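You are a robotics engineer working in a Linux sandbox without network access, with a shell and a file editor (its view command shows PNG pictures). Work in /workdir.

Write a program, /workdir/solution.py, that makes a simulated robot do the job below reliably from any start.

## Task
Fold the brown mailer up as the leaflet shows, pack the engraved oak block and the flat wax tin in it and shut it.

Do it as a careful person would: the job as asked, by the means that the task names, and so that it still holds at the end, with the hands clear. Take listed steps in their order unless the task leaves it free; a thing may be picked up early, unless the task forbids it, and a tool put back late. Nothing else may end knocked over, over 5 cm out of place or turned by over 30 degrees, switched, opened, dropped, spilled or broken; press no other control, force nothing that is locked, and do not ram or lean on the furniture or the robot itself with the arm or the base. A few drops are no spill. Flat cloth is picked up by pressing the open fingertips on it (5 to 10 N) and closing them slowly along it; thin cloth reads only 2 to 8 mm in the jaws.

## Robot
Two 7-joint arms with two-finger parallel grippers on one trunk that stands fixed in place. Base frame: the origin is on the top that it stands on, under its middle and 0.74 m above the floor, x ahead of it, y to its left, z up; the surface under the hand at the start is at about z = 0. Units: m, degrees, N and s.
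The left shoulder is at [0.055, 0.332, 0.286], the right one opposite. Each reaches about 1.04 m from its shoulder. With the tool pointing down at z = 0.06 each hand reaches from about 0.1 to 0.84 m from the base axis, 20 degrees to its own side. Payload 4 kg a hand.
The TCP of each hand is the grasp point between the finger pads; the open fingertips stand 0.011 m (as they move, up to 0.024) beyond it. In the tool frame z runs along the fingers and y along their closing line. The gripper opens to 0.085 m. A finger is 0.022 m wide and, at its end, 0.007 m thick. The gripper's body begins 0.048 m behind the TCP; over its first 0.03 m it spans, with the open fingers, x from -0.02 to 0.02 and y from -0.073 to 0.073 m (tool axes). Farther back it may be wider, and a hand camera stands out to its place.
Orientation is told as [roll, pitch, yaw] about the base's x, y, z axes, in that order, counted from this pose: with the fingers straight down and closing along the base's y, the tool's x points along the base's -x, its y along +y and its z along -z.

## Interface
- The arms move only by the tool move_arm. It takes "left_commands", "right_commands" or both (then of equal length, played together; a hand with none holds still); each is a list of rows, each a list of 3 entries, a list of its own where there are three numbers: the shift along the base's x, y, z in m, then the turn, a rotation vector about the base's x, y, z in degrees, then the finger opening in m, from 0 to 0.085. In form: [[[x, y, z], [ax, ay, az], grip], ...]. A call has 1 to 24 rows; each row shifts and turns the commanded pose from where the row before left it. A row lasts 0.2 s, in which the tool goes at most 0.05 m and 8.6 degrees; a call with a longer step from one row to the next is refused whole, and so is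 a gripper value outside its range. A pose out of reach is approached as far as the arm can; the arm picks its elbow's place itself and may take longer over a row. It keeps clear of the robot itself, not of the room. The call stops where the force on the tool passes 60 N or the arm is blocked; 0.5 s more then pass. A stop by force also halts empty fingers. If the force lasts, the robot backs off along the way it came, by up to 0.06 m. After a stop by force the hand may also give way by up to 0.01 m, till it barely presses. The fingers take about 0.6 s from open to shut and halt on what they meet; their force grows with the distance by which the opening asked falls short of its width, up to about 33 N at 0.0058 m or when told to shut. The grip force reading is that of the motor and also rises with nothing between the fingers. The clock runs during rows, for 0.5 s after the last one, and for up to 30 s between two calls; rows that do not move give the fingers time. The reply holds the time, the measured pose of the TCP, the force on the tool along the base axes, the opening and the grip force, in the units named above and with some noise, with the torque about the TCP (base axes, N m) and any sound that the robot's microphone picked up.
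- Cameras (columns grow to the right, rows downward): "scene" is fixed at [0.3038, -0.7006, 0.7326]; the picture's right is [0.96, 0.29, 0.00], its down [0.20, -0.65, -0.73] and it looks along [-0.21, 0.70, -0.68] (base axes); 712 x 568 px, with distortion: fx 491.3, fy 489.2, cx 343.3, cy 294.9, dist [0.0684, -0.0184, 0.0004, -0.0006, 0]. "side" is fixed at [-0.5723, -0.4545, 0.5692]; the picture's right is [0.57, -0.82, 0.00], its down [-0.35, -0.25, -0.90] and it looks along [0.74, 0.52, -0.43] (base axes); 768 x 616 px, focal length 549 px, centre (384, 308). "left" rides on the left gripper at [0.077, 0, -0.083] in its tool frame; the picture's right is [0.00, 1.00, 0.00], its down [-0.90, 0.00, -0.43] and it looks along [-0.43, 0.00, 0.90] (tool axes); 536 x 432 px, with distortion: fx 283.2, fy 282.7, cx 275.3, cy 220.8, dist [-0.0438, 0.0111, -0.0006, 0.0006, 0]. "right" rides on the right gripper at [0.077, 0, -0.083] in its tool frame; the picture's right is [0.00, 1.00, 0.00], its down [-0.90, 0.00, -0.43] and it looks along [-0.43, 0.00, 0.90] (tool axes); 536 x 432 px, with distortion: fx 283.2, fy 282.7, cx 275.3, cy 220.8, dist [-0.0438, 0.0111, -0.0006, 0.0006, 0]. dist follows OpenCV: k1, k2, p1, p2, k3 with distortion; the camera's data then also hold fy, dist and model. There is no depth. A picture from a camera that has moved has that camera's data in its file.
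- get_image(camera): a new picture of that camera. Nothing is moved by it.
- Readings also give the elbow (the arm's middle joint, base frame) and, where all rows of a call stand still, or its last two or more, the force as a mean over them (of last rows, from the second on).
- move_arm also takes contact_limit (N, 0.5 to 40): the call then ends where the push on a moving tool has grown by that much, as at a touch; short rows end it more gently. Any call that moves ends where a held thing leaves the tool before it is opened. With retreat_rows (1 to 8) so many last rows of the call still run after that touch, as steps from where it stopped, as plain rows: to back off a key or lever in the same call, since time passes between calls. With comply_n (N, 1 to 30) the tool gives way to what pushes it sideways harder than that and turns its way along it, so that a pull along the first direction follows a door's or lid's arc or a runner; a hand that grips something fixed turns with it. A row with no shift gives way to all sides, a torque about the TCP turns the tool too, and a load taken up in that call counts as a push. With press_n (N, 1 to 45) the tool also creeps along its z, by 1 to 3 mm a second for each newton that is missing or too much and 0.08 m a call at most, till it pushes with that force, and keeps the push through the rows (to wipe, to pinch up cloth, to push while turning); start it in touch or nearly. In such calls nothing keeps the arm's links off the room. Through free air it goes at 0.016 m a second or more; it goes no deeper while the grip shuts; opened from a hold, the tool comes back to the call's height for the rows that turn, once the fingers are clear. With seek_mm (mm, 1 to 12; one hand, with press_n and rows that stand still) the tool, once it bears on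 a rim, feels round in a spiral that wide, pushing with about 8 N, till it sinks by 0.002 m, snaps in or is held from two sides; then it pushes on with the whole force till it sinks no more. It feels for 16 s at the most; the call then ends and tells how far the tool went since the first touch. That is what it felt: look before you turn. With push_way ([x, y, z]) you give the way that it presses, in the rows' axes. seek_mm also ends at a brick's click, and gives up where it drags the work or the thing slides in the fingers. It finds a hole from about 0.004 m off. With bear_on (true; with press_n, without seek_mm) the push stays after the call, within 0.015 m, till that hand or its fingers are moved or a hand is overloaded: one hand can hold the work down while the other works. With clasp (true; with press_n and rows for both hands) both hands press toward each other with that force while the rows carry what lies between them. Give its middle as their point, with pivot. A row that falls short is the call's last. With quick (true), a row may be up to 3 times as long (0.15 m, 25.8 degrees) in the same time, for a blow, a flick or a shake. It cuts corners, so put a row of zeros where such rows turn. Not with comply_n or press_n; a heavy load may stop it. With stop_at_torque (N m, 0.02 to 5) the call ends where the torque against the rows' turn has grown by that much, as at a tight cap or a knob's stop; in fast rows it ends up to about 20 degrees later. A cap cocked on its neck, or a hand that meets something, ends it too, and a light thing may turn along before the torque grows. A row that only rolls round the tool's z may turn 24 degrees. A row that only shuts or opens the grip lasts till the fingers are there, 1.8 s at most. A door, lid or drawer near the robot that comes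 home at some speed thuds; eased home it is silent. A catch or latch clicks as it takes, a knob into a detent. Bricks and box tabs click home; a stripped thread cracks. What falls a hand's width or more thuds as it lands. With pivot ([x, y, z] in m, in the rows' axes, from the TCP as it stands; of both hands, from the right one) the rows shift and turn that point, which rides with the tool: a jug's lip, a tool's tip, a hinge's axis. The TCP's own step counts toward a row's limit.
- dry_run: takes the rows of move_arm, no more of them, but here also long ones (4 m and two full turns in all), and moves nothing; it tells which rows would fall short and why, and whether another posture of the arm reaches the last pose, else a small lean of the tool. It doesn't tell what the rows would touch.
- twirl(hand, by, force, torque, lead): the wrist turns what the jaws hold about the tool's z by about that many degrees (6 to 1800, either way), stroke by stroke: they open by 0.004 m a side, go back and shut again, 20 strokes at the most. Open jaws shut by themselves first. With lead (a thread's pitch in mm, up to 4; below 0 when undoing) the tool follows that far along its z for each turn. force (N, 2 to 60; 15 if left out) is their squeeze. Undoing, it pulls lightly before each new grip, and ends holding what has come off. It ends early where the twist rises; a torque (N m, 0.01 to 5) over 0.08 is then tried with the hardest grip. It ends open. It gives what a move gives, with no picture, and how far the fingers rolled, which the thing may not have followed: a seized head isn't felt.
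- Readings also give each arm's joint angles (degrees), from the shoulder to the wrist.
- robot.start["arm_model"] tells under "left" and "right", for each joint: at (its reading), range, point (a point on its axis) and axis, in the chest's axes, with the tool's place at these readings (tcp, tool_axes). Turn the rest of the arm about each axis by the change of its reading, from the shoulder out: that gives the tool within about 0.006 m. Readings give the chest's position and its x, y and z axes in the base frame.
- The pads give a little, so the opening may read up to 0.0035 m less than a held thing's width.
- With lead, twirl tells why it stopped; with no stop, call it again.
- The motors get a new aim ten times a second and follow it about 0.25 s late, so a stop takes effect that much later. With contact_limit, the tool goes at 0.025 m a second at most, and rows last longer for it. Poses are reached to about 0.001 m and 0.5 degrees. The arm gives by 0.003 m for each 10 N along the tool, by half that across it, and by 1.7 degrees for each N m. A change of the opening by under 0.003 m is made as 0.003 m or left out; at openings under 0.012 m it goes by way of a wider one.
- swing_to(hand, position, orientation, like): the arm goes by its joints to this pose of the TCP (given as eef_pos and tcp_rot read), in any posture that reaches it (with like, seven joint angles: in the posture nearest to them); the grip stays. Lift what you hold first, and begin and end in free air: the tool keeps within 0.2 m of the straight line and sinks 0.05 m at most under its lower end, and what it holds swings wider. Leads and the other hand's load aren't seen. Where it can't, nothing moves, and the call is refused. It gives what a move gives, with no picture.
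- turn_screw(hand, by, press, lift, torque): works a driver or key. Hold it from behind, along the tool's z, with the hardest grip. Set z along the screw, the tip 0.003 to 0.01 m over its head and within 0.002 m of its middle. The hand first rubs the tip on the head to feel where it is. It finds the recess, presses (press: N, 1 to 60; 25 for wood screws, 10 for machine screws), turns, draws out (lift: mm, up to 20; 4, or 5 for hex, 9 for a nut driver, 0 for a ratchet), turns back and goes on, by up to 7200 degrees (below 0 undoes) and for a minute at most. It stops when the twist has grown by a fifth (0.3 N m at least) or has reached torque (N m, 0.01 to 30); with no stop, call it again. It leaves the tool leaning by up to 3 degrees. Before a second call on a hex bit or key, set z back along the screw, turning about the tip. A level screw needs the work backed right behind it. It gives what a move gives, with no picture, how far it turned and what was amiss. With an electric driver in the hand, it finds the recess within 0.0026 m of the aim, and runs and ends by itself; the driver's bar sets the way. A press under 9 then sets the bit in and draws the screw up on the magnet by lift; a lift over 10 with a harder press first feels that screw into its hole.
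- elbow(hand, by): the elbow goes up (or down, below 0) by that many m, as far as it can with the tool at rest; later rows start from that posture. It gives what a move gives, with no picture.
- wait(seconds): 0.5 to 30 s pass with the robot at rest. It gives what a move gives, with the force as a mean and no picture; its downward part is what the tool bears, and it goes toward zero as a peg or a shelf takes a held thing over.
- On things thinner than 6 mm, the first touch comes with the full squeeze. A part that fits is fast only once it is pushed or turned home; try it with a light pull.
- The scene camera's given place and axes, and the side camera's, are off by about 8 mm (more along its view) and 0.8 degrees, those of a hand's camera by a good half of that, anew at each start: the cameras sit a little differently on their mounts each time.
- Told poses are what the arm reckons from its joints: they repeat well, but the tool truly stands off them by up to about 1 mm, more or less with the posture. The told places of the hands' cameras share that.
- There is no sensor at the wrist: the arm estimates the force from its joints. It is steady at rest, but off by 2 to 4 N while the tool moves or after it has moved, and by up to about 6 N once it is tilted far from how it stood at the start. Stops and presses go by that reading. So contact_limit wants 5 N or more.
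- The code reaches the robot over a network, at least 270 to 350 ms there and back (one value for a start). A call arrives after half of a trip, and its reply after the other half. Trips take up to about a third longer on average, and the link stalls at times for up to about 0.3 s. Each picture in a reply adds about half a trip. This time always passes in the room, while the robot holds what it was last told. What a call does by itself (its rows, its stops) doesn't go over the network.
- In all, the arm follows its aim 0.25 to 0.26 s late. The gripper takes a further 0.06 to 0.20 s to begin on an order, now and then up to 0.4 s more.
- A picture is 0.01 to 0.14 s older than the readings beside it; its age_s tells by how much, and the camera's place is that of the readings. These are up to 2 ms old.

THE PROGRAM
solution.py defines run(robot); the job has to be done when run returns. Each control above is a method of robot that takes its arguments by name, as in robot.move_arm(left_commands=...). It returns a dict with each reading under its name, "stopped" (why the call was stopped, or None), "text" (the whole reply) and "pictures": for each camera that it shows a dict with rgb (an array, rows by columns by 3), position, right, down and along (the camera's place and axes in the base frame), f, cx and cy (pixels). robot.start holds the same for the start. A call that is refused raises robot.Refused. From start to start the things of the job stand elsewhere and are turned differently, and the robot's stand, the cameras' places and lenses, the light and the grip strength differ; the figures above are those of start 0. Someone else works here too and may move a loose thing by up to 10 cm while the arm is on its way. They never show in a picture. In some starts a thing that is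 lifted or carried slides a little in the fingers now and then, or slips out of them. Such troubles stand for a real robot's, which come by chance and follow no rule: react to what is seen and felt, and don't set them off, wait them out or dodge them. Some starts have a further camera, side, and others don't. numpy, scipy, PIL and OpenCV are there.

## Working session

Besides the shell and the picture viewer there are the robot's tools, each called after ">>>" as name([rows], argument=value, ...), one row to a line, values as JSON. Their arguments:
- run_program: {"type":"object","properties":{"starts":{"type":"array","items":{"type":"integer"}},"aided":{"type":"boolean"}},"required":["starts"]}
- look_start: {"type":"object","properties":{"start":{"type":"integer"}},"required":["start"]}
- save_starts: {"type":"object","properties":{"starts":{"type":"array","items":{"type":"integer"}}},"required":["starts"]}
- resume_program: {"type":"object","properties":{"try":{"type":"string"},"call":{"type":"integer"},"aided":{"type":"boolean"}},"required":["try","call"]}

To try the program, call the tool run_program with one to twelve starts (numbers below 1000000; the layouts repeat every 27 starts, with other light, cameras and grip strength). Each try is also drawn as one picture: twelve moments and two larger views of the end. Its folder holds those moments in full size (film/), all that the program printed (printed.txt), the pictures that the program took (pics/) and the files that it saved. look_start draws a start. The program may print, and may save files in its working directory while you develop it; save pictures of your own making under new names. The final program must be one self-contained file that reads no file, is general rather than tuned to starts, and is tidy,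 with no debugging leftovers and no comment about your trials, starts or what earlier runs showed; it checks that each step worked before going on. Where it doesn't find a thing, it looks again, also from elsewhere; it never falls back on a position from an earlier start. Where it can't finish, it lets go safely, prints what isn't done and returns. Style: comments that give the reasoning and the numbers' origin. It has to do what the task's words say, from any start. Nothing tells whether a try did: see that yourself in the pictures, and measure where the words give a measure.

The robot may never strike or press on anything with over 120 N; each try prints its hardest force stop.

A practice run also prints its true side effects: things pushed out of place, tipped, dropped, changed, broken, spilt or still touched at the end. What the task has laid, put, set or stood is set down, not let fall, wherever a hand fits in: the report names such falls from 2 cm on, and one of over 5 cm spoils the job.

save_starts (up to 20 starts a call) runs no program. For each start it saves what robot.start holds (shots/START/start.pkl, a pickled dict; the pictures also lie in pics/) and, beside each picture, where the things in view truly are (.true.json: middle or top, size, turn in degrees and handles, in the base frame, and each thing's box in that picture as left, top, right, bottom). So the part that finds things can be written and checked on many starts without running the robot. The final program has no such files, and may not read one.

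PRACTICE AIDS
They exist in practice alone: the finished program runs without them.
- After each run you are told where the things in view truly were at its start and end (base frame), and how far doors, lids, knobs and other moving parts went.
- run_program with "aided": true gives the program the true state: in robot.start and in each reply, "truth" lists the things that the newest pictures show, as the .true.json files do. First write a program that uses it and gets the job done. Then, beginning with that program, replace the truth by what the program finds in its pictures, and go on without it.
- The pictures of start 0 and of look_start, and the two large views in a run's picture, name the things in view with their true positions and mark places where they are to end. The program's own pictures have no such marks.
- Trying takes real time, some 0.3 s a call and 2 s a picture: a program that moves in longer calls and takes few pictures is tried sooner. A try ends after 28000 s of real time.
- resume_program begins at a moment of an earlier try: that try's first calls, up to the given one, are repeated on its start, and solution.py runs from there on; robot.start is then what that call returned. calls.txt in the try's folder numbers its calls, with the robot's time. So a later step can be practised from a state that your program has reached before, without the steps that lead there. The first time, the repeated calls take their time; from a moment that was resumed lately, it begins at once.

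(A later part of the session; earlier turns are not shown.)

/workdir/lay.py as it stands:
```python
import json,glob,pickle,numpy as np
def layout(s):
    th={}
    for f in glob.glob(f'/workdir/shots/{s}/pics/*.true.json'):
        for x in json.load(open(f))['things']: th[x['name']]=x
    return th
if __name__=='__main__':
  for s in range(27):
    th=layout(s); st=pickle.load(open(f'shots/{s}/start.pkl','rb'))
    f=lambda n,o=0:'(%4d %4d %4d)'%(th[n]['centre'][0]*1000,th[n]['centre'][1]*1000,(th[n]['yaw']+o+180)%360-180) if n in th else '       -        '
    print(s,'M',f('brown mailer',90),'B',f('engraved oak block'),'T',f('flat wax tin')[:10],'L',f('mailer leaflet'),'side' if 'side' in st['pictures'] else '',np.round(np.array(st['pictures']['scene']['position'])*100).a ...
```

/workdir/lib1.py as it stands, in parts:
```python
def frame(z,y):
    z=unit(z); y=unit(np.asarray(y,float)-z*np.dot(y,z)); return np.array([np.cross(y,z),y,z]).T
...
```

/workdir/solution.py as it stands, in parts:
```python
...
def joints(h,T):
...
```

>>> resume_program(try="045_start0", call=323, aided=true)

```text
start 0: the program ran to its end; ended at 681 s after 28 calls; force stops 0; side effects: none; picture: runs/047_start0/film.png
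truly, at the start (base frame, m): brown mailer middle [0.201, 0.155, 0.002], turned -99.0 degrees; engraved oak block middle [0.17, 0.595, 0.01], turned 96.0 degrees; brown mailer inside top [0.205, 0.154, 0.003], turned -99.0 degrees; flat wax tin middle [0.037, -0.109, 0.01], turned -10.0 degrees; brown mailer right lid wing middle [0.37, 0.01, 0.002], turned to 0.0 degrees (shut 90.0, open 0.0); brown mailer lid middle [0.388, 0.126, 0.002], turned to -0.0 degrees (shut 90.0, open 0.0); brown mailer right back ear middle [0.274, 0.014, 0.002], turned to 0.0 degrees (shut 90.0, open 0.0); brown mailer back wall middle [0.296, 0.14, 0.002], turned to -0.0 degrees (shut 90.0, open 0.0); brown mailer tuck flap middle [0.476, 0.112, 0.002], turned to -0.0 degrees (shut 90.0, open 0.0); brown mailer left lid wing middle [0.406, 0.241, 0.002], turned to 0.0 degrees (shut 90.0, open 0.0); brown mailer right outer wall middle [0.18, 0.019, 0.002], turned to 0.0 degrees (shut 90.0, open 0.0); brown mailer right wall top middle [0.175, -0.017, 0.002], turned to 0.0 degrees (shut 90.0, open 0.0); brown mailer left back ear middle [0.314, 0.266, 0.002], turned to 0.0 degrees (shut 90.0, open 0.0); brown mailer right inner wall middle [0.169, -0.053, 0.002], turned to 0.0 degrees (shut 90.0, open 0.0); mailer leaflet middle [0.431, -0.262, 0.133], turned -95.0 degrees; brown mailer left outer wall middle [0.223, 0.29, 0.002], turned to 0.0 degrees (shut 90.0, open 0.0)
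truly, at the end (base frame, m): brown mailer middle [0.21, 0.019, 0.002], turned -90.0 degrees; engraved oak block middle [0.211, -0.005, 0.013], turned -179.0 degrees; flat wax tin middle [0.037, -0.109, 0.01], turned -10.0 degrees; brown mailer lid middle [0.211, 0.019, 0.068], turned to 90.0 degrees (shut 90.0, open 0.0); brown mailer tuck flap middle [0.151, 0.019, 0.036], turned to 89.7 degrees (shut 90.0, open 0.0); brown mailer front wall middle [0.148, 0.019, 0.035], turned to 89.4 degrees (shut 90.0, open 0.0); brown mailer back wall middle [0.271, 0.02, 0.035], turned to 91.0 degrees (shut 90.0, open 0.0); brown mailer left wall top middle [0.21, 0.119, 0.069], turned to 82.0 degrees (shut 90.0, open 0.0); brown mailer right wall top middle [0.211, -0.081, 0.069], turned to 81.8 degrees (shut 90.0, open 0.0); brown mailer left lid wing middle [0.21, 0.112, 0.043], turned to 89.1 degrees (shut 90.0, open 0.0); brown mailer right lid wing middle [0.211, -0.073, 0.043], turned to 89.1 degrees (shut 90.0, open 0.0); brown mailer left inner wall middle [0.21, 0.116, 0.036], turned to 97.4 degrees (shut 90.0, open 0.0); brown mailer right inner wall middle [0.211, -0.077, 0.037], turned to 97.5 degrees (shut 90.0, open 0.0); brown mailer left front ear middle [0.176, 0.119, 0.034], turned to 89.5 degrees (shut 90.0, open 0.0); brown mailer left outer wall middle [0.21, 0.123, 0.035], turned to 89.6 degrees (shut 90.0, open 0.0); brown mailer left back ear middle [0.243, 0.12, 0.033], turned to 89.6 degrees (shut 90.0, open 0.0)
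truly, parts that move: brown mailer right lid wing turns from 90 (shut) to 0 (open) degrees: 0 at the start, 0 to 89.1 on the way, 89.1 at the end; brown mailer lid turns from 90 (shut) to 0 (open) degrees: -0 at the start, -0 to 90 on the way, 90 at the end; brown mailer right back ear turns from 90 (shut) to 0 (open) degrees: 0 at the start, 0 to 89.6 on the way, 89.6 at the end; brown mailer back wall turns from 90 (shut) to 0 (open) degrees: -0 at the start, -0 to 91.1 on the way, 91 at the end; brown mailer tuck flap turns from 90 (shut) to 0 (open) degrees: -0 at the start, -0 to 118.4 on the way, 89.7 at the end; brown mailer left lid wing turns from 90 (shut) to 0 (open) degrees: 0 at the start, 0 to 89.1 on the way, 89.1 at the end; brown mailer right outer wall turns from 90 (shut) to 0 (open) degrees: 0 at the start, 0 to 89.6 on the way, 89.6 at the end; brown mailer right wall top turns from 90 (shut) to 0 (open) degrees: 0 at the start, 0 to 81.8 on the way, 81.8 at the end
 r 637.0 [-32.9   0.8 177.9] F [-0.7 -0.1 -2.1] g 68.0 0 q [74, 15, 1, 110, 3, 54, 14]  
ready [211.8  19.9] 0 {'lid': 42.0, 'wingL': 88.0, 'wingR': 88.0, 'tuck': 53.2, 'front': 90.0, 'back': 91.1}
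 r 641.3 [-28.   -0.1 119.3] F [-0.8 -0.2  1.8] g 61.2 1 q [99, 21, 17, 120, 19, 39, -9]  
(43, 92, 48, 90, 4) [212.2  19.9] 0 {'lid': 45.3, 'wingL': 88.1, 'wingR': 88.1, 'tuck': 92.7, 'front': 90.0, 'back': 91.1}
 r 643.1 [-19.    0.5 110.6] F [-2.6 -0.9  2.6] g 45.5 1 q [107, 24, 21, 122, 27, 38, -19]  
(41, 118, 46, 80, 0) [212.   20.2] 0 {'lid': 47.3, 'wingL': 88.2, 'wingR': 88.2, 'tuck': 118.3, 'front': 90.0, 'back': 91.1}
 r 645.5 [-23.2   0.4 101. ] F [-1.2 -0.1  4.7] g 44.9 3 q [108, 26, 22, 122, 28, 36, -22]  
(32, 118, 40, 78) [212.2  19.9] 0 {'lid': 54.6, 'wingL': 88.3, 'wingR': 88.3, 'tuck': 118.4, 'front': 90.0, 'back': 91.1}
 r 647.9 [-32.1   0.2  89.8] F [ 1.2 -1.1  1.8] g 43.1 5 q [101, 25, 17, 122, 22, 34, -14] stopped in row 2 (right hand): the held thing left the tool; the commanded pose is now the measured one 
(20, 108, 26, 80) [211.2  19.9] 0 {'lid': 66.2, 'wingL': 88.6, 'wingR': 88.6, 'tuck': 111.2, 'front': 90.0, 'back': 91.1}
 r 650.0 [-36.2  -0.3  86.9] F [ 1.4 -0.9  3.9] g 37.2 7 q [94, 24, 12, 121, 17, 34, -6]  
(15, 104, 17, 84) [209.2  19.4] 0 {'lid': 71.4, 'wingL': 88.7, 'wingR': 88.7, 'tuck': 117.5, 'front': 90.0, 'back': 91.1}
free [210.2  19.2] 0 {'lid': 71.6, 'wingL': 88.7, 'wingR': 88.7, 'tuck': 102.8, 'front': 89.8, 'back': 90.9}
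 r 660.4 [-30.4  -0.6  69.4] F [-0.5  0.4  1.7] g 0.0 27 q [86, 26, 9, 122, 12, 31, 2]  
pressed [210.4  19.4] 0 {'lid': 90.0, 'wingL': 89.1, 'wingR': 89.1, 'tuck': 89.7, 'front': 89.4, 'back': 91.0}
free [210.2  19.4] 0 {'lid': 90.0, 'wingL': 89.1, 'wingR': 89.1, 'tuck': 89.7, 'front': 89.4, 'back': 91.0}
later [210.4  19.4] 0 {'lid': 90.0, 'wingL': 89.1, 'wingR': 89.1, 'tuck': 89.7, 'front': 89.4, 'back': 91.0}
```

View /workdir/runs/047_start0/film.png

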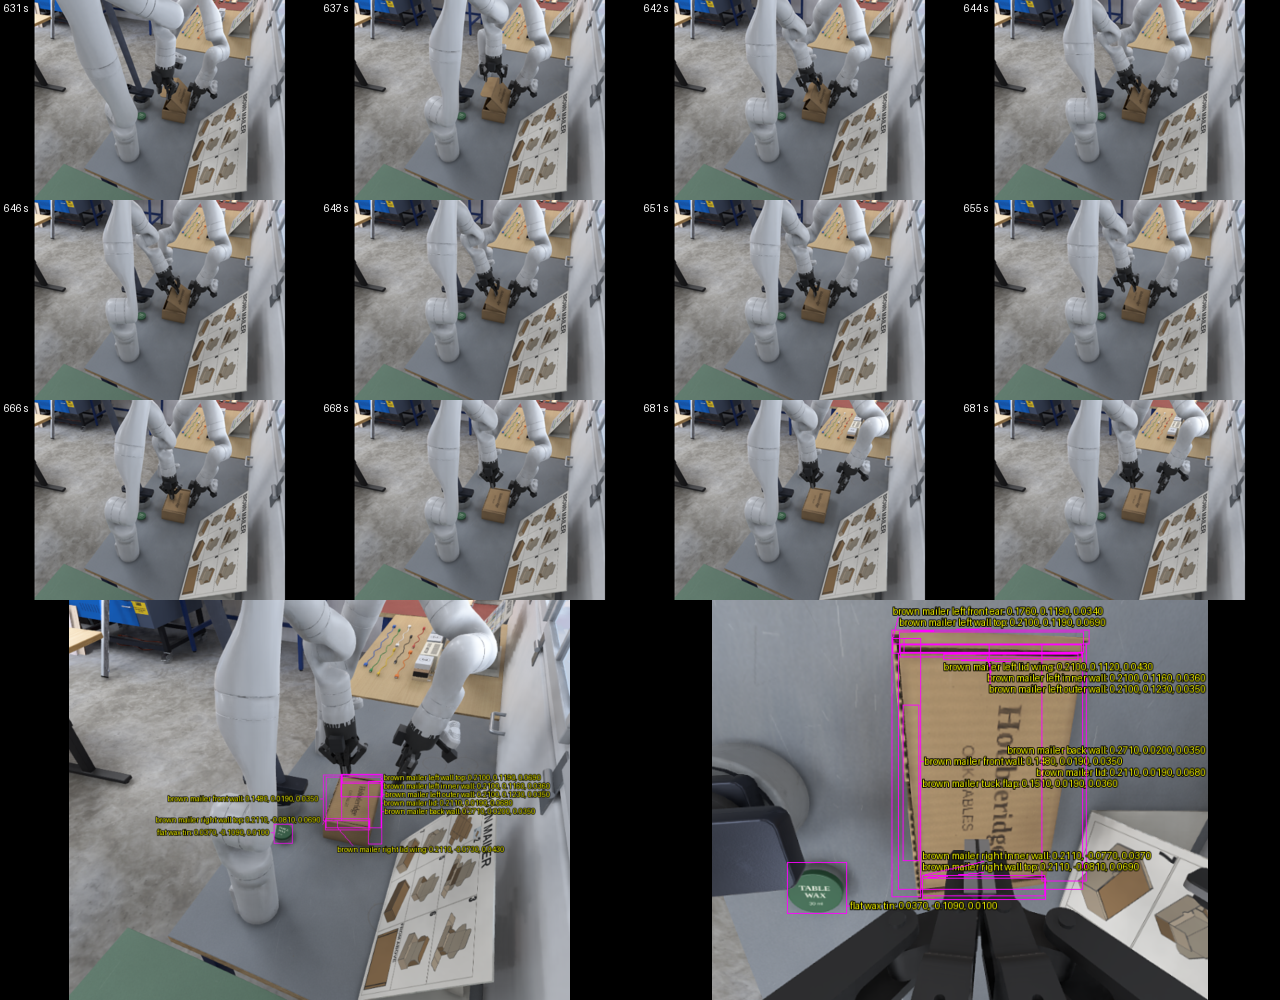

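```bash
cd /workdir; cat e1.py e5.py; python3 lay.py; cat rect.py
```

```text
def run(robot):
    r=Rig(robot); T=Truth(r); M=T.take(robot.start['truth'],pr=False)
    v0=-20; R=aim(0,0,180)
    r.play({'right':r.transit_keys('right',M@Frame(R,(-150,v0,290)),0),'left':r.transit_keys('left',Frame(aim(0,0,90),(330,300,290)),0)})
    M=T('start','right',pr=False)
    r.transit('left',M,(5,v0,25),aim(28,12,90)); r.go('left',M,(5,v0,12))
    r.press('left',M,(5,v0,6),11)
    r.go('right',M,(-148,v0,12)); r.go('right',M,(-146,v0,-1.2),step=5)
    K=[((-132.5,v0,-1.2),)]
    for a in range(5,133,5):
        if a<=90:
            ins=np.interp(a,[0,20,50,70],[7,8,6,0]); z=1.5+67*sind(a)-np.interp(a,[0,25,50,70],[2.7,4,6,14])
            K.append(((-61.4-11-67*cosd(a)-1.5*sind(a)+ins,v0,z),))
        else: K.append((behind({'front':a+3},'front',(-61.4-52,v0),R),))
    r.path('right',M,K[:7],step=7); st(r,M,'right'); T('30','right')
    r.path('right',M,K[7:11],step=7); st(r,M,'right'); T('50','right')
    r.path('right',M,K[11:15],step=7); st(r,M,'right'); T('70','right')
    r.path('right',M,K[15:],step=8); robot.wait(seconds=3); T('130','right')
    r.path('right',M,[((-100,v0,54),),((-100,v0,120),)])
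    r.go('left',M,(15,v0,70)); r.transit('left',WORLD,(330,300,290),aim(0,0,90))
    M=T('free','right')
    r.transit('right',M,(-68,-55,95),aim(0,0,90),55,high=130)
    r.path('right',M,[((-66,-55,40),),((-61.4,-55,8),)]); r.grip('right',0); st(r,M,'right'); M=T('pinched','right')
    G=M.inverse()@r.at['right']; N=flat(160,135,24)
    r.play({'right':[(N@G,0)]},step=12,swing=4); st(r,N,'right'); M=T('moved','right')
    r.grip('right',50); r.go('right',M,(-61.4,-55,100)); r.grip('right',0)
    r.transit('right',M,(-25,0,15),aim(-8,0,180),high=120)
    r.press('right',M,(-25,0,6),10); st(r,M,'right'); M=T('held','right')
    r.transit('left',M,(332,0,15),aim(0,0,180)); st(r,M,'left'); T('','left')
def run(robot):
    r=Rig(robot); T=Truth(r); M=stand(1,232,66)
    r.go('left',M,(0,101,90)); seat(r,T,'left',M,1)
    r.transit('left',WORLD,(300,250,150),aim(0,0,60),high=150)
    G=M.inverse()@r.at['right']; M=carry(r,'right',G,stand(-1,205,30))
    let_go(r,'right',M,1); r.transit('right',WORLD,(260,-160,150),aim(0,0,-60),0,high=150); M=T('released','scene'); T('','left')
    G=pinch_front(r,'left',M,-1); st(r,M,'left')
    ears(r,T,-1,G); settle(r,'right'); M=side_wall(r,T,-1,G); seat(r,T,'right',M,-1)
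    r.transit('right',WORLD,(260,-160,150),aim(0,0,-60),0,high=150); T('end','scene'); robot.wait(seconds=1)
0 M ( 201  155   -9) B ( 170  595   96) T (  37 -109 L ( 431 -262  -95) side [ 30 -70  73] [17 66 32] [37  5 29]  [0.1, 0.052, 0.019]
1 M ( 137   46    3) B ( 353  367  -67) T ( 255 -182 L ( 437 -311  -93) side [-21 -47  93] [46 42 23] [38 -2 33]  [0.1, 0.052, 0.019]
2 M ( 188  133    7) B ( 115  637  -56) T ( 150 -185 L ( 432 -220  -98) side [-94 -77 114] [ 6 80 24] [37  4 31]  [0.1, 0.052, 0.019]
3 M ( 196 -142 -161) B ( 207 -478 -158) T (  50  234 L        -         side [ 83  89 155] [37 -4 34] [ 45 -57  31]  
4 M ( 210  180  156) B (  70 -149 -175) T ( 140  617 L (-107  618   82) side [121 103 130] [ 6 68 33] [37  6 29]  
5 M ( 173  -80  178) B ( 209 -435  -59) T (  84  156 L        -         side [63 70 65] [37 -5 32] [ 39 -49  30]  
6 M ( 116  157    0) B ( 272  565  -87) T ( 156 -213 L ( 428 -216  -95) side [-36  75 122] [50 56 24] [38  2 31]  
7 M ( 126 -115    3) B (  62  181   60) T ( 195 -444 L ( 382 -574  -96) side [  6 -37 151] [37 -4 24] [ 41 -52  30]  
8 M ( 201  117  -27) B ( 173  425 -132) T ( 242 -147 L        -         side [-90 -73 134] [ 6 80 28] [37  6 32]  
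9 M ( 169  159   13) B ( 145  552   86) T ( 121 -228 L ( 441 -226  -96) side [-94 -81 114] [ 6 80 29] [37  5 28]  
10 M ( 205  -94  153) B ( 194 -449  -10) T ( 151  205 L        -         side [100 114 127] [54 -4 30] [  6 -80  28]  
11 M ( 145 -119  -15) B ( 335   81  127) T (  59 -544 L ( 392 -576  -96) side [-24  40  64] [37 -5 29] [ 44 -46  32]  
12 M ( 195  127  -23) B ( 276  426   70) T ( 243 -129 L ( 441 -326  -96) side [ 38 -63  94] [51 56 26] [38  2 32]  
13 M ( 171  139 -167) B (  59 -208   34) T ( 314  508 L        -         side [108 -96 109] [43 62 26] [38  2 23]  
14 M ( 142  146  163) B ( 201 -122  110) T (  51  610 L        -         side [37 97 82] [39 46 31] [38  1 29]  
15 M ( 207  -83 -168) B ( 185 -560 -154) T (  36  155 L        -         side [100  78 154] [37 -4 24] [  6 -80  28]  
16 M ( 153  132   14) B ( 171  568  -43) T (  23 -103 L ( 433 -311  -96) side [-31 -52  91] [21 78 27] [38  2 31]  
17 M ( 173  111    8) B ( 262  386  -89) T ( 156 -222 L        -         side [-25 -41  92] [42 50 29] [37  6 33]  
18 M ( 213   86   -8) B ( 358  300   38) T (  78 -214 L ( 430 -322  -99) side [ -65 -114  119] [47 46 27] [45 -8 26]  
19 M ( 200  126   25) B ( 181  427   92) T ( 140 -210 L        -         side [ 28 -78  73] [38 50 33] [38  3 32]  
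20 M ( 110  161   -1) B ( 249  489  -36) T ( 119 -151 L ( 405 -270  -97) side [-23 -63 127] [42 62 26] [37  6 26]  
21 M ( 120 -135  177) B ( 221 -455  -53) T ( 212  301 L        -         side [ 6 61 93] [54 -5 33] [ 41 -58  29]  
22 M ( 141  120 -174) B (  15 -143   27) T ( 287  480 L        -         side [42 97 69] [43 46 26] [37  3 25]  
23 M ( 160  144 -162) B (  54 -176   43) T ( 232  455 L        -         side [ 38 108  67] [44 55 31] [38  3 26]  
24 M ( 176   87  -13) B ( 175  400  -37) T ( 221 -133 L        -         side [-31 -69 119] [45 57 27] [38  3 26]  
25 M ( 147  160   -1) B ( 190  494  -43) T ( 101 -225 L ( 431 -317  -92) side [-52 -99 143] [ 6 68 34] [38  1 33]  
26 M ( 191   86  -16) B ( 192  543   77) T ( 205 -330 L        -         side [ 30 106 131] [ 9 80 25] [37  3 28]  
import cv2,json,numpy as np
def load(f):
    c=json.load(open(f+'.json')); c['rgb']=cv2.imread(f+'.png')[:,:,::-1].copy(); return c
def project(c,P):
    P=np.asarray(P,float)-np.array(c['position'])
    x=P@np.array(c['right']);y=P@np.array(c['down']);z=P@np.array(c['along'])
    x=x/z;y=y/z
    if 'dist' in c:
        k1,k2,p1,p2,k3=c['dist']; r=x*x+y*y; g=1+k1*r+k2*r*r+k3*r**3
        x,y=x*g+2*p1*x*y+p2*(r+2*x*x),y*g+p1*(r+2*y*y)+2*p2*x*y
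    return np.stack([c['f']*x+c['cx'],c.get('fy',c['f'])*y+c['cy']],-1)
```

```bash
cd /workdir; for f in t5.py t6.py t7.py; do echo "## $f"; cat $f; done; ls -l --time-style=full-iso runs/047_start0/solution.py runs/047_start0/film.png runs/046_start0/film.png
```

```text
## t5.py
from model import *
import model
exec(open('src/moves.py').read())
from scipy.optimize import differential_evolution
def env(P):
    d=env_d(P); d['wall']=505-P[:,0]; return d
def card_pts(A):
    F=panel_frames(A); return np.vstack([F[n](panel_pts(n,30))[::3] for n in F])
states=[dict(front=76),dict(front=76,back=45,lid=15),dict(front=76,back=100,lid=15),dict(front=76,back=135,lid=-45),dict(front=76,back=82,lid=-42,bearL=-41,bearR=-41)]
C=np.vstack([card_pts(A) for A in states]); up=C[C[:,2]>4]; flatp=C[C[:,2]<=4]
HP=hand_pts(0)[::12]
def clear(x,pr=False):
    M=flat(*x[:3]); v,cam,lv=x[3:]; out={}
    for k,d in env(M(up)).items():
        if k not in('plate','pole'): out['card/'+k]=d.min()
    for k in('leaflet','wall'): out['flat/'+k]=env(M(flatp))[k].min()
    T=M@tcp_frame((-25,v,3),aim(-8,0,cam),0)
    for k,d in env(T(HP)).items(): out['hold/'+k]=d.min()
    for i,(tip,R) in enumerate((((330,v,0),aim(0,0,180)),((270,v,150),aim(0,0,0)),((265,v,60),aim(10,lv/3,0)),((200,v,12),aim(35,lv,0)),((100,v,40),aim(35,lv,0)),((25,v,25),aim(35,lv,0)),((32,v,210),aim(20,0,180)))):
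        T=M@tcp_frame(tip,R,0)
        for k,d in env(T(HP)).items(): out[f'w{i}/'+k]=d.min()
        out[f'w{i}/sh']=np.linalg.norm(T.p-310*T.R[:,2]-SH['left'])-248
    if pr: print(np.round(x),[(k,round(v)) for k,v in sorted(out.items(),key=lambda t:t[1])[:10]])
    return min(out.values())
r=differential_evolution(lambda x:-clear(x),[(90,200),(60,170),(15,60),(-30,45),(165,195),(-15,15)],maxiter=25,popsize=10,seed=1,polish=False)
clear(r.x,True)
for x in([160,135,24,0,180,0],[140,120,36,30,170,0],[135,115,40,30,170,0]): clear(np.array(x,float),True)
## t6.py
from model import *
TRAY=dict(front=90,back=90,fearL=90,fearR=90,bearL=90,bearR=90,outerL=90,outerR=90,topL=82,topR=82,innerL=98,innerR=98)
def corner_key(e,a,R,g,rad):
    """tip such that one pad touches the lid's back and the other the wing's outside"""
    F=panel_frames(dict(TRAY,lid=90-e,wingL=a)); L,W=F['lid'],F['wingL']
    rows=[];rhs=[]
    for P,at in((L,(200,0,0)),(W,(200,92,0))):
        n=-P.R[:,2]; y=R[:,1]*np.sign(n@R[:,1])
        rows.append(n); rhs.append(n@P(at)-n@y*g/2+11*abs(n@R[:,0])-(tip_len(g)-24)*(n@R[:,2]))
    rows.append(L.R[:,0]); rhs.append(L.R[:,0]@(L((128.5+rad,0,0))-y*g/2))
    return np.linalg.solve(rows,rhs)
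M=flat(232,0,0)
for cam in(45,):
  K=[]
  for e,a,lu,lv,g,rad in((90,60,8,26,48,84),(90,80,8,26,48,84),(90,99,8,26,48,84),(70,99,8,24,48,84),(50,99,12,22,48,86),(35,99,15,22,48,88),(25,99,17,22,48,90)):
    R=aim(lu,lv,cam); K.append((corner_key(e,a,R,g,rad),R,g,dict(TRAY,lid=90-e,wingL=a)))
  check(K,M,'left',lim=8)
  for k in K:
    T=tcp_frame(*k[:3]); F=panel_frames(k[3])
    for n in('lid','wingL'):
        P=panel_pts(n,2); d=np.min(list(sdf_parts(T.inv(F[n](P)),k[2]).values()),0); i=d.argmin(); print(n,P[i][:2]-(128.5,92),round(d[i]-1.5,1),end=' | ')
    print()
draw(M,K[4][3],[K[4]])
## t7.py
from model import *
exec(open('src/motion.py').read())
TRAY=dict(front=90,back=90,fearL=90,fearR=90,bearL=90,bearR=90,outerL=90,outerR=90,topL=82,topR=82,innerL=98,innerR=98,wingL=60,wingR=60)
def tuck_grip(lid,t,v,c,skew=0):
    F=panel_frames(dict(TRAY,lid=lid,tuck=t))['tuck']
    return F((248+28,v,1.5)),F.R@axes((-cosd(skew),sind(skew),0),(0,c,0))
M=flat(220,40,0)
for c,v in((1,-30),(-1,-30)):
  for hv,hl in((62,15),):
    H=(vec(-61.4,hv,25),aim(0,hl,-90),3)
    K=[(*tuck_grip(l,t,v,c),3,dict(TRAY,lid=l,tuck=t)) for l,t in((0,0),(-25,25),(-50,50),(-52,70),(-52,90),(-52,108),(-30,64))]
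    check(K,M,'right',other=H,lim=25)
    print([np.round(joints('right',M@Frame(k[1],k[0]))) for k in K][-2])
check([(*H,dict(TRAY,lid=14,tuck=64))],M,'left',lim=25)
def front_key(e,t,g,beta,lv=0):
    R=aim(-beta,lv,90)
    F=panel_frames(dict(TRAY,lid=90-e,tuck=t)); rows=[];rhs=[]
    for P,at,sg in((F['lid'],(248,0,0),1),(F['tuck'],(248,0,0),-1)):
        n=-P.R[:,2]; y=R[:,1]*sg*np.sign(R[0,1])
        rows.append(n); rhs.append(n@P(at)-n@y*g/2+7*max(0,-n@y)+11*abs(n@R[:,0])-(tip_len(g)-24)*(n@R[:,2]))
    rows.append((0,1,0)); rhs.append(0)
    return np.linalg.solve(rows,rhs),R,g
K=[]
for e,t,g in((45,62,62),(43,80,60),(42,95,58),(41,105,54),(40,113,50),(32,110,48),(26,107,46),(20,104,44)):
    A=dict(TRAY,wingL=90,wingR=90,lid=90-e,tuck=t); K.append((*front_key(e,t,g,22),A))
    k=K[-1]; T=tcp_frame(*k[:3]); F=panel_frames(A)
    for n,o in(('lid',128.5),('tuck',248)):
        P=panel_pts(n,2); d=np.min(list(sdf_parts(T.inv(F[n](P)),k[2]).values()),0); i=d.argmin(); print(n,P[i][0]-o,round(d[i]-1.5,1),end=' | ')
    print('tip',F['tuck']((311,0,0)))
check(K,flat(225,0,0),'right',other=(vec(75,0,40),aim(18,0,180),80),lim=25)
-rw-r--r-- 1 agent agent 1255062 1970-01-01 00:00:00.000000000 +0000 runs/046_start0/film.png
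-rw-r--r-- 1 agent agent 1255379 1970-01-01 00:00:00.000000000 +0000 runs/047_start0/film.png
-rw-r--r-- 1 agent agent   19964 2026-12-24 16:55:41.573215716 +0000 runs/047_start0/solution.py
```

```bash
mkdir -p /workdir/final && cd /workdir && cat > final/a_geo.py <<'E'
"""Folds a die-cut mailer, packs an oak block and a wax tin in it and shuts it.

Lengths are in mm and angles in degrees. A hand's pose is that of the tip of its shut fingers.
Poses on the mailer are given in its own frame: the origin under the middle of its base, u from
the front wall toward the lid, v to the left, z up.

Creased card springs back to about 0.56 of the angle at which it was held, so every flap is folded
well past its place and held there for some seconds. The blank weighs next to nothing, so one hand
holds it while the other folds.
"""
import itertools
import re

import cv2
import numpy as np
from scipy import ndimage, optimize
from scipy.spatial.transform import Rotation


class Trouble(Exception):
    """A step did not go as planned."""


# ---------------------------------------------------------------- geometry

def sind(angle):
    return np.sin(np.radians(angle))


def cosd(angle):
    return np.cos(np.radians(angle))


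def vec(*parts):
    return np.array(parts, float)


def unit(v):
    return np.asarray(v, float) / np.linalg.norm(v)


def bearing(v):
    return np.degrees(np.arctan2(v[1], v[0]))


def wrap(angle):
    return (angle + 180) % 360 - 180


def turn(rotvec):
    return Rotation.from_rotvec(np.array(rotvec, float), degrees=True).as_matrix()


def turn_of(matrix):
    return Rotation.from_matrix(matrix).as_rotvec(degrees=True)


def axes(z, x):
    """The rotation with this z axis and its x axis as near to `x` as can be."""
    z = unit(z)
    x = unit(np.asarray(x, float) - z * np.dot(x, z))
    return np.array([x, np.cross(z, x), z]).T


class Frame:
    """A rotation R and a place p. Calling it maps points out of the frame."""

    def __init__(self, R=np.eye(3), p=(0, 0, 0)):
        self.R, self.p = R, np.array(p, float)

    def __call__(self, points):
        return np.asarray(points, float) @ self.R.T + self.p

    def __matmul__(self, other):
        return Frame(self.R @ other.R, self(other.p))

    def inverse(self):
        return Frame(self.R.T, -self.p @ self.R)

    def shifted(self, *by):
        return Frame(self.R, self.p + by)

    def backed(self, by):
        """Drawn back along the fingers."""
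        return Frame(self.R, self.p - by * self.R[:, 2])

    def at_height(self, z):
        return Frame(self.R, (*self.p[:2], z))

    def on_side(self, side):
        """A hand pose written for the left side (1), mirrored for the right (-1)."""
        mirror = np.diag([1., side, 1.])
        return Frame(mirror @ self.R @ mirror, mirror @ self.p)

    @property
    def yaw(self):
        return bearing(self.R[:, 0])


def flat(x, y, yaw=0):
    """The frame of a thing that lies on the table."""
    return Frame(turn([0, 0, yaw]), (x, y, 0))


def aim(lean_u=0, lean_v=0, camera=180):
    """Tool axes: the wrist leans toward +u and +v, the camera stands out toward that bearing."""
    z = -unit([np.tan(np.radians(lean_u)), np.tan(np.radians(lean_v)), 1])
    x = vec(cosd(camera), sind(camera), 0)
    x[2] = -(x @ z) / z[2]
    return axes(z, x)


def pose(u, v, z, *attitude):
    return Frame(aim(*attitude), (u, v, z))


# ---------------------------------------------------------------- the things

CARD = 3.0
HALF_DEPTH = 61.4    # from the middle of the base to the front and back creases
WALL = 67.0          # height of a wall, crease to edge
LID = 119.5          # lid, from its hinge to the tuck's crease
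LID_HINGE = HALF_DEPTH + WALL
TUCK_HINGE = LID_HINGE + LID
BLOCK = (100., 52., 19.)
TIN = (55., 55., 20.)


def die_cut():
    """The blank as measured in pictures of it.

    For each panel: its parent, a point on its crease, the way it runs from there, its outline."""
    panels = {
        'base': (None, None, None, [(-61.4, -103.2), (61.4, -103.2), (61.4, 103.2), (-61.4, 103.2)]),
        'front': ('base', (-61.4, 0), (-1, 0), [(-61.4, -100), (-61.4, 100), (-128.5, 100), (-128.5, 11),
                                                (-121, 8), (-117.5, 0), (-121, -8), (-128.5, -11),
                                                (-128.5, -100)]),
        'back': ('base', (61.4, 0), (1, 0), [(61.4, -100), (128.5, -100), (128.5, 100), (61.4, 100)]),
        'lid': ('back', (128.5, 0), (1, 0), [(128.5, -92), (248, -92), (248, 92), (128.5, 92)]),
        'tuck': ('lid', (248, 0), (1, 0), [(248, -88), (291, -88), (305, -82), (311, -68), (311, 68),
                                           (305, 82), (291, 88), (248, 88)])}
    left = (('front ear', 'front', [(-65, 100), (-65, 158.5), (-111, 158.5), (-126, 132), (-127, 100)]),
            ('back ear', 'back', [(65, 100), (127, 100), (126, 132), (111, 158.5), (65, 158.5)]),
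            ('outer', 'base', [(-63, 103.2), (63, 103.2), (63, 170.2), (-63, 170.2)]),
            ('top', '{} outer', [(-60, 170.2), (60, 170.2), (60, 177), (-60, 177)]),
            ('inner', '{} top', [(-59, 177), (59, 177), (56, 243.5), (-56, 243.5)]),
            ('wing', 'lid', [(131, 92), (243, 92), (223, 151), (185, 151), (165, 143), (145, 122), (131, 95)]))
    for (hand, side), (name, parent, outline) in itertools.product(SIDE.items(), left):
        panels[f'{hand} {name}'] = (parent.format(hand), (0, side * outline[0][1]), (0, side),
                                    [(u, side * v) for u, v in outline])
    return panels


SIDE = {'left': 1, 'right': -1}
OTHER = {'left': 'right', 'right': 'left'}
PANELS = die_cut()


def folded(angles):
    """For each panel, the frame that takes its flat coordinates to where these folds put them."""
    frames = {'base': Frame()}
    for name, (parent, crease, way, _) in PANELS.items():
        if parent:
            R = turn(vec(way[1], -way[0], 0) * angles.get(name, 0))
            crease = vec(*crease, CARD / 2)
            frames[name] = frames[parent] @ Frame(R, crease - R @ crease)
    return frames


E
cat > final/b_arms.py <<'E'
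# ---------------------------------------------------------------- the arms

TIP = 24.            # the shut fingertips stand this far beyond the TCP
WRIST = 334.         # and this far from the wrist's centre (arm_model)
UPPER_ARM, FOREARM = 421., 314.
SHOULDER = vec(60, 330, 286)   # the left one
PAD = (11., 7.)      # a fingertip's half width and its thickness
DOWN = np.diag([-1., 1., -1.])
LANE = 300.          # travelling height: over the upright lid (251) and the leaflet (265)


def shortfall(opening):
    """How far open fingertips end short of shut ones: each swings on a 57.5 mm link."""
    return 57.5 - np.sqrt(57.5 ** 2 - (opening / 2 - 5.6) ** 2)


def from_shoulder(hand, tip):
    """The wrist as seen from the shoulder, mirrored to the left arm."""
    return tip.on_side(SIDE[hand]).backed(WRIST).p - SHOULDER


def posture(hand, tip):
    """Joint angles that reach a pose with the elbow on top."""
    wrist = from_shoulder(hand, tip)
    span = np.clip(np.linalg.norm(wrist), 200, UPPER_ARM + FOREARM - 1)

    def corner(a, b, opposite):
        return np.degrees(np.arccos((a * a + b * b - opposite ** 2) / (2 * a * b)))

    elbow = 180 - corner(UPPER_ARM, FOREARM, span)
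    lift = bearing((wrist[2], np.hypot(*wrist[:2]))) - corner(UPPER_ARM, span, FOREARM)
    forearm = turn([0, 0, bearing(wrist)]) @ turn([0, lift + elbow, 0])
    R = forearm.T @ tip.on_side(SIDE[hand]).R
    roll, bend, spin = Rotation.from_matrix(R).as_euler('ZYZ', degrees=True)
    if abs(roll) > 135:
        roll, bend, spin = wrap(roll + 180), -bend, spin + 180
    return vec(-bearing(wrist), lift, 0, elbow, roll, bend, wrap(spin - 180))


class Arms:
    """Moves the hands to absolute poses. `at` and `opening` hold what they were last told."""

    def __init__(self, robot):
        self.robot, self.reply = robot, robot.start
        self.at = {hand: self.measured(hand) for hand in SIDE}
        self.opening = {hand: min(85, self.width(hand)) for hand in SIDE}

    def measured(self, hand):
        R = Rotation.from_euler('xyz', self.reply[f'{hand}_tcp_rot'], degrees=True).as_matrix() @ DOWN
        return Frame(R, vec(*self.reply[f'{hand}_eef_pos']) * 1000).backed(-TIP)

    def width(self, hand):
        return self.reply[f'{hand}_grip_width'] * 1000

    def call(self, control, **arguments):
        try:
            self.reply = getattr(self.robot, control)(**arguments)
        except self.robot.Refused as refusal:
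            raise Trouble(f'{control} was refused: {refusal}')
        self.clicks += sum(line.count('click') for line in self.reply['text'].split('\n')
                           if line.startswith('heard'))

    clicks = 0

    def wait(self, seconds):
        self.call('wait', seconds=seconds)

    def rows_through(self, plan, step):
        """Cuts each hand's way through its keys into as many rows as the slowest hand needs."""
        rows = {hand: [(self.at[hand], self.opening[hand])] for hand in plan}
        for keys in zip(*plan.values()):
            legs = {}
            for hand, key in zip(plan, keys):
                start, opening = rows[hand][-1]
                goal, wanted = key if isinstance(key, tuple) else (key, opening)
                legs[hand] = start, opening, turn_of(goal.R @ start.R.T), goal.p - start.p, wanted - opening
            count = 1 + int(max(max(np.linalg.norm(spin) / 8, np.linalg.norm(shift) / step)
                                for _, _, spin, shift, _ in legs.values()) - 1e-6)
            for hand, (start, opening, spin, shift, widen) in legs.items():
                rows[hand] += [(Frame(turn(spin * t) @ start.R, start.p + shift * t), opening + widen * t)
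                               for t in np.arange(1, count + 1) / count]
        return {hand: way[1:] for hand, way in rows.items()}

    def play(self, plan, step=35, **options):
        """Takes the hands through their keys, each a pose or (pose, opening), `step` mm a row.

        Returns False if a touch that was asked for (contact_limit) ended the move."""
        rows = self.rows_through(plan, step)
        done, total = 0, len(next(iter(rows.values())))
        while done < total:
            commands = {}
            for hand, way in rows.items():
                tcps = [self.at[hand].backed(TIP)] + [tip.backed(TIP) for tip, _ in way[done:done + 24]]
                commands[f'{hand}_commands'] = [
                    [list((b.p - a.p) / 1000), list(turn_of(b.R @ a.R.T)), float(np.clip(opening, 0, 85)) / 1000]
                    for a, b, (_, opening) in zip(tcps, tcps[1:], way[done:])]
            self.call('move_arm', **commands, **options)
            stopped = self.reply['stopped'] or ('out of reach' if 'out of reach' in self.reply['text'] else '')
            row = re.search(r'row (\d+)', stopped)
            done = min(total, done + (int(row[1]) if row else 24))
            for hand, way in rows.items():
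                self.at[hand], self.opening[hand] = way[done - 1]
            if not stopped:
                continue
            for hand in rows:
                self.at[hand] = self.measured(hand)
            if 'left the tool' in stopped:
                # A flap that springs off the fingers is reported like this too, so the move goes
                # on. Whoever carries something checks the fingers' width.
                rest = {hand: way[done - 1:] for hand, way in rows.items()}
                return self.play(rest, step, **options)
            if 'contact_limit' in options:
                return False
            raise Trouble(stopped)
        return True

    def move(self, hand, *keys, **options):
        return self.play({hand: keys}, **options)

    def grip(self, hand, opening):
        self.move(hand, (self.at[hand], opening))

    def swing(self, hand, tip):
        """Goes by the joints. Rows would let the shoulder's joints drift toward their stops."""
        self.call('swing_to', hand=hand, position=list(tip.backed(TIP).p / 1000), like=list(posture(hand, tip)),
                  orientation=list(Rotation.from_matrix(tip.R @ DOWN).as_euler('xyz', degrees=True)))
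        self.at[hand] = self.measured(hand) if self.reply['stopped'] else tip
        if self.reply['stopped']:
            raise Trouble(self.reply['stopped'])

    def travel(self, hand, goal, opening=None, height=LANE):
        """Up, over and down to a pose in free air."""
        def over(tip):
            wrist = from_shoulder(hand, tip.at_height(max(height, tip.p[2])))
            spare = min(0, np.sqrt(700 ** 2 - wrist[2] ** 2) - np.hypot(*wrist[:2]))
            return tip.at_height(max(height, tip.p[2])).shifted(*(spare * unit(wrist[:2]) * (1, SIDE[hand])), 0)

        if self.at[hand].p[2] < height - 30:
            self.swing(hand, over(self.at[hand]))
        if opening is not None and abs(opening - self.opening[hand]) > 1:
            self.grip(hand, opening)
        if goal.p[2] < height - 30:
            self.swing(hand, over(goal))
        self.swing(hand, goal)

    def touch_down(self, hand, tip, squash):
        """Lowers the fingers onto what lies at that pose, then bears on it by `squash` mm more."""
        if self.move(hand, tip.shifted(0, 0, -9), step=5, contact_limit=7):
            raise Trouble('felt nothing to press on')
        self.move(hand, tip.at_height(self.at[hand].p[2] - squash), step=5)


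E
cat > final/dbg.py <<'E'
np.set_printoptions(suppress=True,precision=1,linewidth=200)
SHORT={'front wall':'front','back wall':'back','lid':'lid','tuck flap':'tuck'}
for a in SIDE:
    for k,v in(('front ear','front ear'),('back ear','back ear'),('outer wall','outer'),('wall top','top'),('inner wall','inner'),('lid wing','wing')): SHORT[a+' '+k]=a+' '+v
class Truth:
    def __init__(s,robot): s.robot=robot; s.ang={}; s.things={}; s.M=None
    def take(s,lst):
        th={x['name']:x for x in lst}; s.things.update(th); s.new={}
        for k,x in th.items():
            if 'now' in x and k[13:] in SHORT: s.new[SHORT[k[13:]]]=x['now']
        s.ang.update(s.new); m=th.get('brown mailer')
        if m:
            yaw=m['yaw']+90; c=vec(*m['centre'])*1000
            A=[(0,0)];B=[c[:2]]
            for k,x in th.items():
                if 'pivot' in x and k[13:] in('left outer wall','right outer wall','back wall','front wall'):
                    A.append(PANELS[SHORT[k[13:]]][1]); B.append(vec(*x['pivot'][:2])*1000)
            A=np.array(A,float);B=np.array(B)
            s.M=flat(*(B-A@turn([0,0,yaw])[:2,:2].T).mean(0),yaw)
        return s.M
    def __call__(s,cam='scene'): return s.take(s.robot.get_image(camera=cam)['truth'])
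def fm(M): return f'({M.p[0]:.1f},{M.p[1]:.1f},{M.yaw:.1f})'
def st(arms,M,h,tag=''):
    r=arms.reply; T=arms.measured(h)
    print(tag,h[0],r['t'],M.inverse()(T.p),'F',M.R.T@vec(*r[h+'_force']),'g',round(arms.width(h),1),'q',[round(x) for x in r[h+'_joint angles']],r['stopped'] or '')
E
cat > x1.py <<'E'
def run(robot):
  try:
    a=Arms(robot); T=Truth(robot); M=T.take(robot.start['truth'])
    a.play({h:[(a.at[h].at_height(360),85)] for h in SIDE})
    for x,y in((270,520),(300,150)):
        for h,s in SIDE.items(): a.swing(h,pose(x,y,400,0,0,0).on_side(s))
        for h in SIDE: M=T(h)
    print(fm(M))
    a.swing('left',pose(260,330,300,0,0,0))
    if abs(M.yaw)<90: d=wrap(18-M.yaw); N=flat(180,125,18); G=M.inverse()@Frame(aim(0,0,90),M((0,-30,3-shortfall(85))))
    else: N=flat(215,0,M.yaw+60); G=M.inverse()@Frame(aim(0,0,20),M((-20,0,3-shortfall(85))))
    a.travel('right',(M@G).shifted(0,0,60)); a.move('right',(M@G).shifted(0,0,8)); a.touch_down('right',M@G,2); st(a,M,'right')
    G=G.at_height(a.at['right'].p[2]); a.move('right',N@G,step=15); st(a,N,'right'); print('want',fm(N),'got',fm(T('right')))
    a.move('right',(N@G).shifted(0,0,100)); print(fm(T('right')))
  except Trouble as e: print('ERR',repr(e)[-700:])
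E
cat > mk2.sh <<'E'
#!/bin/bash
cd /workdir; cat "$@" > solution.py; python3 -c "import ast;ast.parse(open('solution.py').read())"
E
chmod +x mk2.sh; ./mk2.sh final/a_geo.py final/b_arms.py final/dbg.py x1.py
```

```text
(no output)
```

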